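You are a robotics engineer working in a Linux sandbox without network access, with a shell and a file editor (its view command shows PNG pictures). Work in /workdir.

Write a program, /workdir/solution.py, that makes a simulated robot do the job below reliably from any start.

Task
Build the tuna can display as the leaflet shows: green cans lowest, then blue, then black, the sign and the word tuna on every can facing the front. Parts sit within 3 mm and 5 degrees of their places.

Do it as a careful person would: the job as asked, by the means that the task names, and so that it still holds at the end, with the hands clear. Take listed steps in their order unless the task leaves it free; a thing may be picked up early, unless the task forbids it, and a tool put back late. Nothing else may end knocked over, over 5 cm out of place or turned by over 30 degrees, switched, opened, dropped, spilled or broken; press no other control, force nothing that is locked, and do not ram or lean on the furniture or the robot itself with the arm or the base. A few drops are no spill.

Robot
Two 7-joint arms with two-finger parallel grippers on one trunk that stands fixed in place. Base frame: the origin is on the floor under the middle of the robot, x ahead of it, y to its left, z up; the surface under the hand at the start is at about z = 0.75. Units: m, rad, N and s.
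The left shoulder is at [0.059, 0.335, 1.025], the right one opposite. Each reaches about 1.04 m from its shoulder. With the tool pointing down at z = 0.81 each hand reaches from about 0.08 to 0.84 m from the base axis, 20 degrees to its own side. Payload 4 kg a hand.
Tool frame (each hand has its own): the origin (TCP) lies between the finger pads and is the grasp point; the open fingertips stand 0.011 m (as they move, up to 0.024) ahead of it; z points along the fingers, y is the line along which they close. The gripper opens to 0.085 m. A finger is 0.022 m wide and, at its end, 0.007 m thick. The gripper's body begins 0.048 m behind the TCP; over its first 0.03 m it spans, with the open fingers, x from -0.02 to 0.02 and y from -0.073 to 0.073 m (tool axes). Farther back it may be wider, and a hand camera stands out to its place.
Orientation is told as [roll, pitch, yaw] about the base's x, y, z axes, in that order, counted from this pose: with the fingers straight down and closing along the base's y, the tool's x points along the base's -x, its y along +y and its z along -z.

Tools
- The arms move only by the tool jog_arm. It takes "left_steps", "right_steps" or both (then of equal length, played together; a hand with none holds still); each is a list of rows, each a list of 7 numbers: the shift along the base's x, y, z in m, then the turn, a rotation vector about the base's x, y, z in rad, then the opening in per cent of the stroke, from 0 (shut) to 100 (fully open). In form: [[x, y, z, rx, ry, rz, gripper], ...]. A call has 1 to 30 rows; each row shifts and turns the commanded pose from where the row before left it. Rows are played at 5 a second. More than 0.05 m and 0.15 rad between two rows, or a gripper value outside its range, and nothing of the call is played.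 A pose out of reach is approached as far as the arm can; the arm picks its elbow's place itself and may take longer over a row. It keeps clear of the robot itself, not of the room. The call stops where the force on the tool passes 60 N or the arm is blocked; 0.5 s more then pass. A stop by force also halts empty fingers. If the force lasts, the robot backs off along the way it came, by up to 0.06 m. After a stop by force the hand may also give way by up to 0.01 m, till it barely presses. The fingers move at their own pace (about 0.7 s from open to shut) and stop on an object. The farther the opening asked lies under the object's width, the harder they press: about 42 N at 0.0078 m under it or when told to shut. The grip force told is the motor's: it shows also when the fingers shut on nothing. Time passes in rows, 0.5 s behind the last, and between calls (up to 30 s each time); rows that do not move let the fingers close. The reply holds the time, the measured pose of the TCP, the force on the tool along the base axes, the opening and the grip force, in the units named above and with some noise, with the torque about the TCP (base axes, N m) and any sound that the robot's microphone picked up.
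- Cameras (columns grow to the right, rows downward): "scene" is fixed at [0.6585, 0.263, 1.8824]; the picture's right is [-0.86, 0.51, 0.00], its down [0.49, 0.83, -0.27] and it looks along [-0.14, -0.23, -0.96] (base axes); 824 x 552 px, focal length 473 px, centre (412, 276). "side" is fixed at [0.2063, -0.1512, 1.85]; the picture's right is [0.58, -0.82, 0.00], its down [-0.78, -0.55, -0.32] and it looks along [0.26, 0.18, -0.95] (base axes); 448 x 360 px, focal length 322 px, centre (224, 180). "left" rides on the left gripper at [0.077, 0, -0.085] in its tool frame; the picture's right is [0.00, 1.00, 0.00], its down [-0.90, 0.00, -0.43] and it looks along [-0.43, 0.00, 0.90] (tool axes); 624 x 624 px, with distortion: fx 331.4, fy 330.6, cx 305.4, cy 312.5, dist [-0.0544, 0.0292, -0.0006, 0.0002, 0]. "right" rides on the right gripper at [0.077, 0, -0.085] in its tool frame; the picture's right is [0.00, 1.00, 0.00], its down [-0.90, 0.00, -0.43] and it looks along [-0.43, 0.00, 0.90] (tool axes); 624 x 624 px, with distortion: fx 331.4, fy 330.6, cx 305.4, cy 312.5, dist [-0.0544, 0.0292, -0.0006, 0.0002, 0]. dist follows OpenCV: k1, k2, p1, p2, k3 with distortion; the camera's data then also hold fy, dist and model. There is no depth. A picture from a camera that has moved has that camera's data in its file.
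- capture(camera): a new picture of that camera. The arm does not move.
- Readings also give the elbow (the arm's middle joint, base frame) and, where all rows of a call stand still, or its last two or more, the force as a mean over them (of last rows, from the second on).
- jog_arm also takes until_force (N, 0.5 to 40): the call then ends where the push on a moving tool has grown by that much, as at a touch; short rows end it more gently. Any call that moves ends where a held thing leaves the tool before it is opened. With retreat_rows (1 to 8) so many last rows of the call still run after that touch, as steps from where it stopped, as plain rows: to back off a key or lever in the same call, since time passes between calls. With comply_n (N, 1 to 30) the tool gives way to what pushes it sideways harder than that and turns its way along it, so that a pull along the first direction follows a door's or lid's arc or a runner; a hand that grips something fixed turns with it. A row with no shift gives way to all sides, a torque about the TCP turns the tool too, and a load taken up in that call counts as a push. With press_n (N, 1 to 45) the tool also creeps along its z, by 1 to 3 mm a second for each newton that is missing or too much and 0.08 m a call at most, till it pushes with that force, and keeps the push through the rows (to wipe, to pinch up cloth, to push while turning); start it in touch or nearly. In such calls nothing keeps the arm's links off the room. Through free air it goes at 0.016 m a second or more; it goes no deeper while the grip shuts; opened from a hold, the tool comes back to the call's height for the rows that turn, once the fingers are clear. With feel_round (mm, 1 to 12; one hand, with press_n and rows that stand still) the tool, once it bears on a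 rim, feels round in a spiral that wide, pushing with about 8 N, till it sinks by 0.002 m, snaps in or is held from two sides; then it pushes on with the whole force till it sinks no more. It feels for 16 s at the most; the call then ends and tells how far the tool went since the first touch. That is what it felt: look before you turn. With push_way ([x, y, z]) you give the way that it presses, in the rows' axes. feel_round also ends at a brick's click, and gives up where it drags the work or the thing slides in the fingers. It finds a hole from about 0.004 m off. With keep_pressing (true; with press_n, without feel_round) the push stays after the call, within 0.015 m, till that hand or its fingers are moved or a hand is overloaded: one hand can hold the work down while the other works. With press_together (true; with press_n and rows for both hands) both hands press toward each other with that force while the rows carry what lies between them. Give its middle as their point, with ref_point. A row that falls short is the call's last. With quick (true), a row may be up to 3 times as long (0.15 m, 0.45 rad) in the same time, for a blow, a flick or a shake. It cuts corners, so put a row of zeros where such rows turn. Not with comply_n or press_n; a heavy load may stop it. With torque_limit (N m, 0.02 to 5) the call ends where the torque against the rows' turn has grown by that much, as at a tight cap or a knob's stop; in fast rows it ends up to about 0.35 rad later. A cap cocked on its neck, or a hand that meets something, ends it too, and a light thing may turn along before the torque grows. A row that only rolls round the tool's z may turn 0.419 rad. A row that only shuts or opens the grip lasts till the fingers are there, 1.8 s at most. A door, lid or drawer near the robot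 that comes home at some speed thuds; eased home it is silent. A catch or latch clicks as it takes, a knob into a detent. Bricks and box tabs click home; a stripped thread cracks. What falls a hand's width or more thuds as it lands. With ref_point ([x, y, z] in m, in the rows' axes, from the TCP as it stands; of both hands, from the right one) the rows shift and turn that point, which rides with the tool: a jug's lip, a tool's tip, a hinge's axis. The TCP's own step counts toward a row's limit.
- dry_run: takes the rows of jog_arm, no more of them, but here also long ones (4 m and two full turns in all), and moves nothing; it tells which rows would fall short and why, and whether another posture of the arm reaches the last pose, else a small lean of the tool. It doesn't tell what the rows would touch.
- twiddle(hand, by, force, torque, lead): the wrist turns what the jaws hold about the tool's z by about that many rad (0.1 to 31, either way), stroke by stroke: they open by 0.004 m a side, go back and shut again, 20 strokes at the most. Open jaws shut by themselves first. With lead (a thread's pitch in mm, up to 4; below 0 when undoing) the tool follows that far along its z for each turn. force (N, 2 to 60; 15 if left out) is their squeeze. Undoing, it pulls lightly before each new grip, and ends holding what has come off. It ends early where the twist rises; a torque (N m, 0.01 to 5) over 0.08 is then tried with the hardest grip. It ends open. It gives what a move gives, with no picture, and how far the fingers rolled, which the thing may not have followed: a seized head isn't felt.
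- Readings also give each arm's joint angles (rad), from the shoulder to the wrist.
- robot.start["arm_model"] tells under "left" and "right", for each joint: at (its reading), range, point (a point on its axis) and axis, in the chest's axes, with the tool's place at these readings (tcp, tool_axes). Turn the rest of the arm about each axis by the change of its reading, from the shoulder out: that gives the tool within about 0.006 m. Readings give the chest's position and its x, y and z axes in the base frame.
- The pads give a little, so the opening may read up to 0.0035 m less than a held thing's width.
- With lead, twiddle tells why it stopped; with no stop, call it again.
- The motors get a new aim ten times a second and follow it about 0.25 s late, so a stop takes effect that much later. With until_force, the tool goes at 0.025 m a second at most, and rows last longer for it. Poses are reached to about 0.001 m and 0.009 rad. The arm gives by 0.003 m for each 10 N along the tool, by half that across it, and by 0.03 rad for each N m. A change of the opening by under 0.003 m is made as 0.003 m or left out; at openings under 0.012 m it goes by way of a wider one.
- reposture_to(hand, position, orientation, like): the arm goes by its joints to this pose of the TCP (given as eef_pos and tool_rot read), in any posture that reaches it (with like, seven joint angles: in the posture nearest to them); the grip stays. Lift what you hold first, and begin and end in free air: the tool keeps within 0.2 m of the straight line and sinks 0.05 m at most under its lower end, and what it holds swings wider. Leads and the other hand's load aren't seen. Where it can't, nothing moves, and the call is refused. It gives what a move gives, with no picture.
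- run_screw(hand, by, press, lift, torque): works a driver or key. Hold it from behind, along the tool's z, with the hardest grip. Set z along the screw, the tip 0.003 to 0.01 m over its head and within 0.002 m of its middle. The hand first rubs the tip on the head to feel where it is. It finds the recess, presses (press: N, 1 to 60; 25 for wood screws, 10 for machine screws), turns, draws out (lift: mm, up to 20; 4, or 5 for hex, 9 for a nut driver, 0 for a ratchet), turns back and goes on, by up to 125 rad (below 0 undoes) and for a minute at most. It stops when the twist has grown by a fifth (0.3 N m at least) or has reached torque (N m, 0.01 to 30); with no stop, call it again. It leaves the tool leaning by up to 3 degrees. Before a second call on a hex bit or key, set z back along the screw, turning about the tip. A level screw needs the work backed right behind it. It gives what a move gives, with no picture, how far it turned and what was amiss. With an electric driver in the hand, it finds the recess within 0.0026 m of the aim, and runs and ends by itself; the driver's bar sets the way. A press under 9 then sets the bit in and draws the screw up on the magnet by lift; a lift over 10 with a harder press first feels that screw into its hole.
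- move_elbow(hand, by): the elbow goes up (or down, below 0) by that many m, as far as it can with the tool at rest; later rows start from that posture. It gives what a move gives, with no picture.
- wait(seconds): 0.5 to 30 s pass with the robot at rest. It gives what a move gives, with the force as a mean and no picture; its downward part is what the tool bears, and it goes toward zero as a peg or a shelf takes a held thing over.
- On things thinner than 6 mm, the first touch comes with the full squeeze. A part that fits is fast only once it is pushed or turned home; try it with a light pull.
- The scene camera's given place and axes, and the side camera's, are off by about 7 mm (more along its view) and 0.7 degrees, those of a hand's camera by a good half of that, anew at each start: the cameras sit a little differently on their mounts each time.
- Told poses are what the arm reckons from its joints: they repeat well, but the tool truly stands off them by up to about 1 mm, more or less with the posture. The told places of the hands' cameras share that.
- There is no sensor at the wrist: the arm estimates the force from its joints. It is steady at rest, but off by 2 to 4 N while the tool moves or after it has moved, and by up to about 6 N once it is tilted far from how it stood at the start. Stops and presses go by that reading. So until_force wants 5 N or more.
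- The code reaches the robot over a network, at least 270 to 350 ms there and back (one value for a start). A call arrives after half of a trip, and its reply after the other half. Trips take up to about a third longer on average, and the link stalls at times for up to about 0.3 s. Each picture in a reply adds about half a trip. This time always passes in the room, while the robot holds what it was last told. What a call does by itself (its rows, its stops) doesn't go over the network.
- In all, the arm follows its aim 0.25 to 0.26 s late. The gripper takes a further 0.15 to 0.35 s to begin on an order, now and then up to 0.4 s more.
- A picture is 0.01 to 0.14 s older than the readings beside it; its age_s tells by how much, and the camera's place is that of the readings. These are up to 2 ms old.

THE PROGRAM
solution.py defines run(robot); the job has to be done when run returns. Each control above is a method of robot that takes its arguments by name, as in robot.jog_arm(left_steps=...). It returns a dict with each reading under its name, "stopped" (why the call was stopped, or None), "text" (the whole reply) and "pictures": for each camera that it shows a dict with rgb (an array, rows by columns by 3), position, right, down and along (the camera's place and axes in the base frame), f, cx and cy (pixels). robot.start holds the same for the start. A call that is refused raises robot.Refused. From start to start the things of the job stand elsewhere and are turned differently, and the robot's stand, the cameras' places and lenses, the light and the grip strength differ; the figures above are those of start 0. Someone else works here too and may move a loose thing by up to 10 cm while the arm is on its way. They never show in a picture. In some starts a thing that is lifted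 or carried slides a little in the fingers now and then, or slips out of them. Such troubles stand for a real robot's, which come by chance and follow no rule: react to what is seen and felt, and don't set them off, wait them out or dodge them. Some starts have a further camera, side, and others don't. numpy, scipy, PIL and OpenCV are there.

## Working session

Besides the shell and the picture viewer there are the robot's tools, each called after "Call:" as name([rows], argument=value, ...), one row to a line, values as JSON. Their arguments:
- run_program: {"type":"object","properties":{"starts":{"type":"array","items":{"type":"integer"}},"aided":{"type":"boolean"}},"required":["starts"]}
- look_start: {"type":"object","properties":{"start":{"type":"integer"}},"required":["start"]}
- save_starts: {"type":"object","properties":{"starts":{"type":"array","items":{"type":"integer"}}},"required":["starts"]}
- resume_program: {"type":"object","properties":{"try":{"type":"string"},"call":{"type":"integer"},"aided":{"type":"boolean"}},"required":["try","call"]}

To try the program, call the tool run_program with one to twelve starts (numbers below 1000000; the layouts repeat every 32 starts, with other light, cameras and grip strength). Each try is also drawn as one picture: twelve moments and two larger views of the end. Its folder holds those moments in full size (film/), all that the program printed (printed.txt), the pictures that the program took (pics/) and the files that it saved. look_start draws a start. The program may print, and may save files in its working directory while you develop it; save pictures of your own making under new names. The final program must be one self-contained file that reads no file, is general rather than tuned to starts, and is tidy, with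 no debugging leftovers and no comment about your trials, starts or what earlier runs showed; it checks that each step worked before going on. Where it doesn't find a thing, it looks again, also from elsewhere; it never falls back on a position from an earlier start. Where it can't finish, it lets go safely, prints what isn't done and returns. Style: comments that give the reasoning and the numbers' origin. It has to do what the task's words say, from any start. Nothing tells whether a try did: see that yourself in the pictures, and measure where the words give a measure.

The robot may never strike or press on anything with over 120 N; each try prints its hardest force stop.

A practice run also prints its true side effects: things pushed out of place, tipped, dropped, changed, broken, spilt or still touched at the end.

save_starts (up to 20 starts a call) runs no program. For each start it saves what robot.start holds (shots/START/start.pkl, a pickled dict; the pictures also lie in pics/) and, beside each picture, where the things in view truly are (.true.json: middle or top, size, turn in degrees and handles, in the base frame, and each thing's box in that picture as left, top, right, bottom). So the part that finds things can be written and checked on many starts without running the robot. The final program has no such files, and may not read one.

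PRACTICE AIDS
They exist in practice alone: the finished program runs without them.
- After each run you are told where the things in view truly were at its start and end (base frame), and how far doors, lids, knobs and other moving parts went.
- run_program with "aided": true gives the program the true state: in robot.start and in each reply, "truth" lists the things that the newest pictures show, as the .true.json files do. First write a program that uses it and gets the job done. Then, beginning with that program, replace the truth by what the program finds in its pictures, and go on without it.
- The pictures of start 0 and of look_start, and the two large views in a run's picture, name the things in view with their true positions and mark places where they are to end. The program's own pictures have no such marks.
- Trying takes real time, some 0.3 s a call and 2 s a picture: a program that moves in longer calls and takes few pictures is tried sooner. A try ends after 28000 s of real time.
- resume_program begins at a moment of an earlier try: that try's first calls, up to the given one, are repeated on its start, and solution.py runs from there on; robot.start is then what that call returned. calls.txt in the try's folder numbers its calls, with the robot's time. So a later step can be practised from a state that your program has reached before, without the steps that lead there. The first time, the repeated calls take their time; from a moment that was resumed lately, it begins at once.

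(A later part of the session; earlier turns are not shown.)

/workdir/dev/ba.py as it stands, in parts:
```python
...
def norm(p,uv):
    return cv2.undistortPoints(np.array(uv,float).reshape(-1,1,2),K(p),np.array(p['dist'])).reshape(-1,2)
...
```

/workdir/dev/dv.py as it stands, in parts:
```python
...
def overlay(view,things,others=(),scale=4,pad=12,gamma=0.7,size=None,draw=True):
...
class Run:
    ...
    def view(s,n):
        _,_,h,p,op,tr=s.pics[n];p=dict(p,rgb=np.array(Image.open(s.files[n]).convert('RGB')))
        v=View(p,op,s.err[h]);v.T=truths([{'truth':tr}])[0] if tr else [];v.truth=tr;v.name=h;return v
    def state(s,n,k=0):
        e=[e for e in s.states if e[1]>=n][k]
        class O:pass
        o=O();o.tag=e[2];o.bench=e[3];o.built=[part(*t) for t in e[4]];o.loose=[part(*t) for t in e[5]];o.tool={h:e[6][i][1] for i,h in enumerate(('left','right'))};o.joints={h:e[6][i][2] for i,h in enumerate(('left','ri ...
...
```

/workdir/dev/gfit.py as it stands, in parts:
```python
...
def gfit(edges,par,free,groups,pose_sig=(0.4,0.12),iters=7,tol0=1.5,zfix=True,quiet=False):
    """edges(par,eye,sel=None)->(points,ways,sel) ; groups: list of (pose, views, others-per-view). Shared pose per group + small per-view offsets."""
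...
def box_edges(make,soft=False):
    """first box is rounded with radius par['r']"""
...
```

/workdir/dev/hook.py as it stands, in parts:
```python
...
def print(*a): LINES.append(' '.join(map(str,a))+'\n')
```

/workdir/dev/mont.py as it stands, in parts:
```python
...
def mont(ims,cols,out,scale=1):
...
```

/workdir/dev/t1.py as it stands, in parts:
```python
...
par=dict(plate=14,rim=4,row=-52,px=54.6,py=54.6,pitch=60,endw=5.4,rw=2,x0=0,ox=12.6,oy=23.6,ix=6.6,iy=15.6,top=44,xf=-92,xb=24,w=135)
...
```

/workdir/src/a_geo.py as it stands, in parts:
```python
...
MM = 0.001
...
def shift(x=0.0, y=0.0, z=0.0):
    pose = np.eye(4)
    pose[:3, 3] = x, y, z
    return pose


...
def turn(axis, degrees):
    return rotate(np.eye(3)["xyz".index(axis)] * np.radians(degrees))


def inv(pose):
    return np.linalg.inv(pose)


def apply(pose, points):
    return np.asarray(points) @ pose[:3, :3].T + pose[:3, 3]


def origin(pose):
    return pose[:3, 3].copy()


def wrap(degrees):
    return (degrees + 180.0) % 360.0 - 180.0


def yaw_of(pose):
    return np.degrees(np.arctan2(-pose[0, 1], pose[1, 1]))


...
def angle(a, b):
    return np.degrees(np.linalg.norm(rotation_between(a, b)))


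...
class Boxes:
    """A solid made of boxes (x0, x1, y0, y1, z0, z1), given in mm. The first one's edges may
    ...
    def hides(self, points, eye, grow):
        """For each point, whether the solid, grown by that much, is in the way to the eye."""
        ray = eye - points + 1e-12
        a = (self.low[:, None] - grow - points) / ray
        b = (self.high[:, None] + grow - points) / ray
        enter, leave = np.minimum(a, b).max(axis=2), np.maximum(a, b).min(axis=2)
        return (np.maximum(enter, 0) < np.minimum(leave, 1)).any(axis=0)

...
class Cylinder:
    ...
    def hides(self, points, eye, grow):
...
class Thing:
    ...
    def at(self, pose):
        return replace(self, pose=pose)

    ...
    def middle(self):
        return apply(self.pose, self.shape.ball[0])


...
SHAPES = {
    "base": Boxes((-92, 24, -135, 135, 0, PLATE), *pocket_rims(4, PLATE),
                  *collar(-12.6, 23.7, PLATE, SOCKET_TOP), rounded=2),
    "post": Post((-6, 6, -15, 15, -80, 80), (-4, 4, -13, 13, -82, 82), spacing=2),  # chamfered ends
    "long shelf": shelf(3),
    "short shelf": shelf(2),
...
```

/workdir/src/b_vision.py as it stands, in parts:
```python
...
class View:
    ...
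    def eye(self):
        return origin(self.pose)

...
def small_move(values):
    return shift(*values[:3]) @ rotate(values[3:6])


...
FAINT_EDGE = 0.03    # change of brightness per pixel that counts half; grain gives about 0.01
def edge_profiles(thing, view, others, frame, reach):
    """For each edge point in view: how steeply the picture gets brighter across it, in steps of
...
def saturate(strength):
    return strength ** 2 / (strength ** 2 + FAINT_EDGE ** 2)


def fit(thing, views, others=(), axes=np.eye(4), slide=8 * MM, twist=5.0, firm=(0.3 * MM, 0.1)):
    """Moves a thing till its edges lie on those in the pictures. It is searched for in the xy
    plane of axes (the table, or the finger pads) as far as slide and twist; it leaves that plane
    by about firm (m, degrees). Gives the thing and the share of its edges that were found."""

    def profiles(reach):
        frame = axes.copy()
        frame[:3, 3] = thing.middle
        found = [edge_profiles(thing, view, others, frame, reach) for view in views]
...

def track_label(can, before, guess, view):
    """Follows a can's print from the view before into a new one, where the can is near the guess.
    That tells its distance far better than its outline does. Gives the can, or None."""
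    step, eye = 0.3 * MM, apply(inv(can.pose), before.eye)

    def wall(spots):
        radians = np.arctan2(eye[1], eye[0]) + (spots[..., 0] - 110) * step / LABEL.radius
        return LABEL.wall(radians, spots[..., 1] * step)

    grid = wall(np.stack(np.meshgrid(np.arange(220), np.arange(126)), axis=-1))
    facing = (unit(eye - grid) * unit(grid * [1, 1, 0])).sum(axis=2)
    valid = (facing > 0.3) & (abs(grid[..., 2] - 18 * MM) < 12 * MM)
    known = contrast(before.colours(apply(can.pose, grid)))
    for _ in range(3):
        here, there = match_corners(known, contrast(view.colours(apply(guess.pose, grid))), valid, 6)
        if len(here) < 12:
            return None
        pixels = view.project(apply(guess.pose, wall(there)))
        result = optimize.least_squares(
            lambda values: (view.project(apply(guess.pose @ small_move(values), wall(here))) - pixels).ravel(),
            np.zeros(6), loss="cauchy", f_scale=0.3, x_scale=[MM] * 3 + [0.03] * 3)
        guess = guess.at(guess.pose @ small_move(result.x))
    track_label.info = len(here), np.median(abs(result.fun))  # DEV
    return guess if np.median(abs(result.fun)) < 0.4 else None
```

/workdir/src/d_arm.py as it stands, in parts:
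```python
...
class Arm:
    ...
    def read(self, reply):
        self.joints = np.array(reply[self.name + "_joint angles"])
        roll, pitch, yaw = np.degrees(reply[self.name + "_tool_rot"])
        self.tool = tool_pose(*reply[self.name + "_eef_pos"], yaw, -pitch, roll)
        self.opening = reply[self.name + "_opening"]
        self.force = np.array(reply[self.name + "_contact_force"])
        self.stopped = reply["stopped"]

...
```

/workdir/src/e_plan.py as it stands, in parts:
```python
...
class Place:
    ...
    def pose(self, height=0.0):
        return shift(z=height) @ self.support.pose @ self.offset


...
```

```bash
cd /workdir && python3 - <<'E'
p='src/b_vision.py';s=open(p).read()
old=s[s.index("def fit(thing, views"):s.index("def track_label")]
new='''def all_profiles(thing, views, others, axes, reach):
    """Also gives a function that moves the thing along and about the axes, set at its middle."""
    frame = axes.copy()
    frame[:3, 3] = thing.middle
    slopes, shifts = zip(*(edge_profiles(thing, view, others, frame, reach) for view in views))
    return (np.concatenate(slopes), np.concatenate(shifts),
            lambda values: thing.at(frame @ small_move(values) @ inv(frame) @ thing.pose))


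def try_poses(thing, views, others, axes, slide, twist):
    """Parallel edges lie only 2 to 5 mm apart, so all poses are tried, on ever finer grids."""
    span, coarseness = np.array([slide, slide, np.radians(twist)]), np.inf
    while coarseness > 2:
        _, shifts, _ = all_profiles(thing, views, others, axes, 1)
        if len(shifts) < 20:
            break
        sweep = abs(shifts[:, [0, 1, 5]]) * span
        reach = int(min(sweep.sum(axis=1).max(), 150)) + 2
        slopes, shifts, moved = all_profiles(thing, views, others, axes, reach)
        some = np.arange(0, len(shifts), 1 + len(shifts) // 700)
        counts = np.clip(np.ceil(np.percentile(sweep, 90, axis=0) / 1.5), 0, 9).astype(int)
        coarseness = max((np.percentile(sweep, 90, axis=0) / np.maximum(counts, 1)).max(), 1)
        table = ndimage.maximum_filter1d(saturate(slopes[some]), int(coarseness) | 1, axis=1)
        table = ndimage.gaussian_filter1d(table, 0.6 * coarseness, axis=1)
        tries = np.array(list(itertools.product(
            *(np.arange(-n, n + 1) * s / max(n, 1) for n, s in zip(counts, span)))))
        places = (2 * (tries @ shifts[some][:, [0, 1, 5]].T + reach) + 0.5).astype(np.int16)
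        scores = table[np.arange(len(some)), np.clip(places, 0, 4 * reach)].mean(axis=1)
        x, y, spin = tries[np.argmax(scores - 0.01 * ((tries / (span + 1e-9)) ** 2).sum(axis=1))]
        thing, span = moved([x, y, 0, 0, 0, spin]), span / 3
    return thing


def refine(thing, views, others, axes, twist, firm):
    """Robust least squares on the nearest peak of each profile. Blur lets bright things look
    larger and dark ones smaller, by about 0.2 pixels: that is a seventh unknown."""
    prior = 1 / np.array([0.005, 0.005, firm[0], *np.radians([firm[1], firm[1], max(twist, 0.01)]), 0.25])
    total = np.zeros(7)
    for allowed, reach in ((0.8 * MM, 10), (0.5 * MM, 6), (0.3 * MM, 4), (0.15 * MM, 4), (0.1 * MM, 4)):
        slopes, shifts, moved = all_profiles(thing, views, others, axes, reach)
        if len(shifts) < 20:
            return thing, 0.0
        tolerance = np.hypot(0.6, allowed * np.linalg.norm(shifts[:, :3], axis=1))
        offsets = np.arange(1 - 2 * reach, 2 * reach) / 2
        left, here, right = abs(slopes[:, :-2]), abs(slopes[:, 1:-1]), abs(slopes[:, 2:])
        peaks = (here >= left) & (here > right)
        nearness = np.exp(-0.5 * (offsets / (1.5 * tolerance[:, None])) ** 2)
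        best = np.argmax(peaks * np.minimum(here, 3 * FAINT_EDGE) * nearness, axis=1)
        left, here, right, peak, slope = (values[np.arange(len(best)), best]
                                          for values in (left, here, right, peaks, slopes[:, 1:-1]))
        shifts = np.c_[shifts, -np.sign(slope)]
        miss = (offsets[best] + 0.25 * peak * (right - left) / (2 * here - left - right + 1e-9)
                - shifts[:, 6] * (0.2 + total[6]))
        found = peak * saturate(here)
        # Neighbouring points share their errors, so that ten count as about one.
        weight = found / (1 + (miss / tolerance) ** 2) ** 2 / (10 * 0.5 ** 2)
        values = np.linalg.solve(shifts.T * weight @ shifts + np.diag(prior ** 2),
                                 shifts.T @ (weight * miss) - prior ** 2 * total)
        total += values
        thing = moved(values)
    return thing, np.mean(found * (abs(miss) < 2 * tolerance))


def fit(thing, views, others=(), axes=np.eye(4), slide=8 * MM, twist=5.0, firm=(0.3 * MM, 0.1)):
    """Moves a thing till its edges lie on those in the pictures. It is searched for in the xy
    plane of axes (the table, or the finger pads) as far as slide and twist; it leaves that plane
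    by about firm (m, degrees). Gives the thing and the share of its edges that were found."""
    near = refine(thing, views, others, axes, twist, firm)
    far = refine(try_poses(thing, views, others, axes, slide, twist), views, others, axes, twist, firm)
    return far if far[1] > near[1] + 0.03 else near


'''
s=s.replace(old,new)
open(p,'w').write(s)
E
cd dev; cat > t5.py <<'E'
from dv import *
import a_geo,sys
from t3 import f
R=Run('011')
base=SHAPES['base'];orig=Boxes.edges
def variant(mode):
    def edges(eye):
        P,W=orig(base,eye);points,ways,a,b=base.ridges;s=~base.hides(points+0.05*MM*(a+b),eye,0);points,a,b=points[s],a[s],b[s]
        first=points[:,2]<14.01*MM;soft=((eye-points)*a).sum(1)*((eye-points)*b).sum(1)>0;bottom=points[:,2]<1e-6
        k={'A':first&False,'B':bottom,'C':first&soft,'D':first&(soft|bottom),'E':first}[mode]
        return P[~k],W[~k]
    return edges
groups=[(113,117,121),(145,149,153),(177,181,185,192,199),(222,226,230,234,238,245,249,253,257)]
for mode in 'ABCDE':
    base.edges=variant(mode);print(mode)
    for g in groups:
        E=[];C=[]
        for n in g:
            v=R.view(n);S=R.state(n,0);b=[t for t in v.T if t.kind=='base'][0];O=[o for o in v.T if o is not b]
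            c=S.found[0];C.append(min((c.middle-t.middle for t in O),key=np.linalg.norm))
            B,q=fit(b,[v],O,slide=4*MM,twist=3,firm=(1*MM,0.2));p=apply(inv(b.pose),origin(c.pose))*[1,1,0]+[0,0,.018]
            E.append(np.r_[(apply(B.pose,p)-apply(b.pose,p))*1000,wrap(yaw_of(B.pose)-yaw_of(b.pose)),q])
        print('  ',np.mean(E,0),np.std(E,0),'can',np.mean(C,0)*1000)
del base.edges
for n,k in((508,1),(512,1),(473,1),(340,1),(370,1),(397,1),(585,0),(321,0),(453,0),(315,0)):
    v=R.view(n);S=R.state(n,k);t=[t for t in v.T if t.kind==S.found[0].kind][0];O=[o for o in v.T if o is not t]
    rng=np.random.default_rng(0);E=[]
    for i in range(6):
        g=t.at(shift(*rng.normal(0,0.8*MM,3))@t.pose)
        B,q=fit(g,[v],O,slide=4*MM,twist=3,firm=(1*MM,0.2)) if k else fit(g,[v],O,v.tool@turn('x',90),12*MM,12,(0.5*MM,0.4))
        E.append(np.r_[(B.middle-t.middle)*1000,angle(B.pose,t.pose),q])
    print(n,t.kind,np.mean(E,0),np.std(E,0))
E
python3 t5.py
```

```text
A
   [-0.96 -0.89 -1.2   0.27  0.79] [0.23 0.04 0.07 0.07 0.02] can [-0.45 -0.29 -0.51]
   [-0.51 -0.82 -1.37  0.24  0.73] [0.6  0.07 0.07 0.03 0.03] can [-0.92 -0.39 -0.48]
   [-0.8  -1.84 -0.41 -0.11  0.7 ] [0.16 0.16 0.08 0.09 0.02] can [-0.35 -0.17 -0.71]
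   [-1.86 -0.09 -0.33  0.75  0.63] [0.15 0.09 0.13 0.08 0.04] can [-0.37 -0.96 -0.91]
B
   [-1.14 -0.88 -0.99  0.24  0.81] [0.26 0.03 0.1  0.05 0.02] can [-0.45 -0.29 -0.51]
   [-1.65 -0.68 -0.97  0.08  0.76] [0.18 0.12 0.14 0.05 0.04] can [-0.92 -0.39 -0.48]
   [-0.93 -1.37 -0.41  0.3   0.78] [0.2  0.31 0.11 0.03 0.04] can [-0.35 -0.17 -0.71]
   [-2.15 -0.21 -0.27  0.28  0.7 ] [0.14 0.1  0.14 0.02 0.01] can [-0.37 -0.96 -0.91]
C
   [-0.45 -1.   -1.29  0.22  0.79] [0.25 0.03 0.13 0.08 0.01] can [-0.45 -0.29 -0.51]
   [-0.91 -0.79 -1.4   0.25  0.82] [0.1  0.11 0.05 0.02 0.  ] can [-0.92 -0.39 -0.48]
   [-0.1  -1.05 -0.91 -0.16  0.71] [0.24 0.58 0.14 0.27 0.03] can [-0.35 -0.17 -0.71]
   [-0.84 -0.45 -0.63  0.4   0.67] [0.56 0.27 0.46 0.16 0.04] can [-0.37 -0.96 -0.91]
D
   [-0.55 -1.   -1.24  0.25  0.79] [0.16 0.03 0.12 0.02 0.01] can [-0.45 -0.29 -0.51]
   [-1.07 -0.76 -1.25  0.22  0.83] [0.08 0.11 0.06 0.01 0.01] can [-0.92 -0.39 -0.48]
   [-0.44 -1.28 -0.79  0.24  0.84] [0.16 0.19 0.11 0.05 0.01] can [-0.35 -0.17 -0.71]
   [-1.6  -0.45 -0.61  0.27  0.79] [0.25 0.14 0.21 0.13 0.04] can [-0.37 -0.96 -0.91]
E
   [-0.8  -1.1  -1.05  0.36  0.76] [0.28 0.04 0.19 0.22 0.03] can [-0.45 -0.29 -0.51]
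   [-1.11 -0.68 -1.18  0.23  0.78] [0.09 0.12 0.06 0.03 0.01] can [-0.92 -0.39 -0.48]
   [-0.53 -1.49 -0.49  0.17  0.82] [0.18 0.19 0.12 0.07 0.01] can [-0.35 -0.17 -0.71]
   [-1.63 -0.17 -0.22  0.41  0.77] [0.24 0.15 0.2  0.08 0.03] can [-0.37 -0.96 -0.91]
508 short shelf [-1.26  0.15 -0.26  0.67  0.78] [0.99 0.42 0.47 0.03 0.04]
512 short shelf [-0.68 -0.14 -0.45  0.5   0.87] [0.06 0.2  0.28 0.04 0.01]
473 short shelf [-0.8   0.15 -0.51  0.39  0.84] [0.05 0.1  0.19 0.02 0.  ]
340 long shelf [-0.41  0.21 -0.39  0.17  0.82] [0.05 0.   0.01 0.01 0.01]
370 long shelf [-0.76  0.13 -0.28  0.15  0.84] [0.   0.05 0.08 0.02 0.  ]
397 long shelf [-0.3   0.52 -0.43  0.09  0.83] [0.03 0.11 0.2  0.01 0.  ]
585 sign [-0.91 -2.23  0.35  1.17  0.8 ] [0.72 2.86 0.9  1.58 0.13]
321 long shelf [-0.55 -0.07 -0.89  0.25  0.61] [0.45 0.08 0.05 0.04 0.02]
453 short shelf [-0.6   0.06  0.09  0.56  0.78] [0.06 0.03 0.05 0.12 0.01]
315 long shelf [-1.1  -0.28 -0.54  0.48  0.67] [0.8  0.33 0.38 0.03 0.02]
```

```bash
cd /workdir/dev; cat > t6.py <<'E'
from gfit import *
from t1 import make,par
R=Run('011')
par.update(r=2,row=-52.2,px=54.8,py=54.8,endw=5.2,rw=2)
E0=box_edges(make)
def edges(p,eye,sel=None):
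    if sel is None:
        P,W,sel=E0(p,eye);k=P[:,2]>0.002;sel=tuple(s[k] for s in sel)
    return E0(p,eye,sel)
G=[]
for g in [(113,117,128),(145,149,160),(177,181,206),(222,226,264),(84,88,97)]:
    V=[R.view(n) for n in g];b=[t for t in V[0].T if t.kind=='base'][0];O=[[o for o in v.T if o.kind!='base'] for v in V]
    G.append((shift(-0.7*MM,-0.8*MM,-1*MM*(g[0]>100))@b.pose@turn('z',0.25),V,O))
p,P=gfit(edges,par,['rw','px','py','rim','endw','row','ox','oy','xf','xb','w','plate'],G,pose_sig=(0.15,0.05),zfix=False)
for g,Ps in zip(G,P): print((origin(Ps[1])-origin(b.pose))*1000,yaw_of(Ps[1])-yaw_of(b.pose))
class S: edges=lambda eye:edges(p,eye)[:2]
ims=[]
for i in (2,3):
    v=G[i][1][0];im=overlay(v,[Thing('c',S,P[i][0])],G[i][2][0],scale=3,gamma=0.5);h,w,_=im.shape;im=im[h-560:,w//2-480:w//2+480].astype(float);ims.append(np.clip((im-50)*2.2,0,255).astype(np.uint8))
mont(ims,2,'m.png',1)
E
python3 t6.py | sed 's/([0-9.]*)//g'
```

```text
rw=1.95 px=54.70 py=54.66 rim=3.69 endw=5.37 row=-52.91 ox=12.93 oy=23.79 xf=-92.49 xb=22.92 w=134.78 plate=14.47 Q 0.819 n 15
[ 0.05 -0.99 -1.23] 0.2351524284905251
[-0.29 -0.4  -1.4 ] 0.2767259182235007
[ 0.21 -1.14 -1.19] 0.21333172300406034
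[-0.12 -0.65 -1.35] 0.31422036551755905
[ 0.37 -0.18 -0.67] 0.5163851640837631
```

View /workdir/dev/m.png

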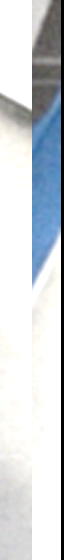

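```bash
cd /workdir/dev; cat > t6.py <<'E'
from gfit import *
R=Run('011')
def mk(count):
  def make(p):
    f,top=p['floor'],p['top'];fr,bk=p['row']-p['px']/2,p['row']+p['px']/2
    m=(np.arange(count)-(count-1)/2)*60;end=m[-1]+p['py']/2+p['endw']
    B=[(fr-p['rw'],bk+p['rw'],-end,end,0,f),(fr-p['rw'],fr,-end,end,f,top),(bk,bk+p['rw'],-end,end,f,top)]
    B+=[(fr,bk,a,b,f,top) for a,b in zip([-end,*(m+p['py']/2)],[*(m-p['py']/2),end])]
    ox,oy,ix,iy=p['ox'],p['oy'],p['ix'],p['iy']
    return B+[(bk+p['rw'],-ix,-oy,oy,0,top),(ix,ox,-oy,oy,0,top),(-ix,ix,-oy,-iy,0,top),(-ix,ix,iy,oy,0,top)]
  return make
par=dict(floor=7,top=11,row=-52.5,px=54.7,py=54.7,endw=5.3,rw=2,ox=12.6,oy=23,ix=6.6,iy=15.6,r=0.5)
def groups(kind,gs):
  G=[]
  for g in gs:
    V=[R.view(n) for n in g];b=[t for t in V[0].T if t.kind==kind][0];O=[[o for o in v.T if o.kind!=kind] for v in V]
    G.append((fit(b,V,O[0],slide=2*MM,twist=1,firm=(MM,.1))[0].pose,V,O))
  print([t['size'] for t in V[0].truth if kind in t['name']])
  return G
ims=[]
for kind,c,gs in(('long shelf',3,[(291,294,297),(340,344,355),(370,374,381),(397,401,420)]),('short shelf',2,[(424,427,430),(473,477,492),(508,512,531)])):
  G=groups(kind,gs);e=box_edges(mk(c),True)
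  p,P=gfit(e,par,[k for k in par if k!='floor'],G,pose_sig=(0.15,0.05),zfix=False)
  S=type('S',(),dict(edges=lambda eye:e(p,eye)[:2]))
  ims+=[overlay(G[i][1][1],[Thing('c',S,P[i][1])],G[i][2][1],size=900,gamma=1.3) for i in (0,2)]
mont(ims,2,'m.png',1)
G=groups('sign',[(537,540,543)])
gfit(box_edges(lambda p:[(-p['x'],p['x'],-p['y'],p['y'],0,p['z'])],True),dict(x=12,y=65,z=50,r=0.5),list('xyzr'),G,pose_sig=(0.15,0.05),zfix=False)
E
python3 t6.py | sed 's/([0-9.]*)//g'
```

```text
[[0.185, 0.094, 0.011]]
top=10.63 row=-51.86 px=54.60 py=54.89 endw=5.36 rw=2.35 ox=13.25 oy=22.98 ix=6.18 iy=15.53 r=1.08 Q 0.791 n 12
[[0.125, 0.094, 0.011]]
top=10.57 row=-52.12 px=54.65 py=54.67 endw=5.35 rw=2.12 ox=13.16 oy=22.96 ix=6.42 iy=15.46 r=0.68 Q 0.771 n 9
[[0.13, 0.024, 0.05]]
x=12.87 y=65.93 z=52.20 r=2.88 Q 0.838 n 3
```

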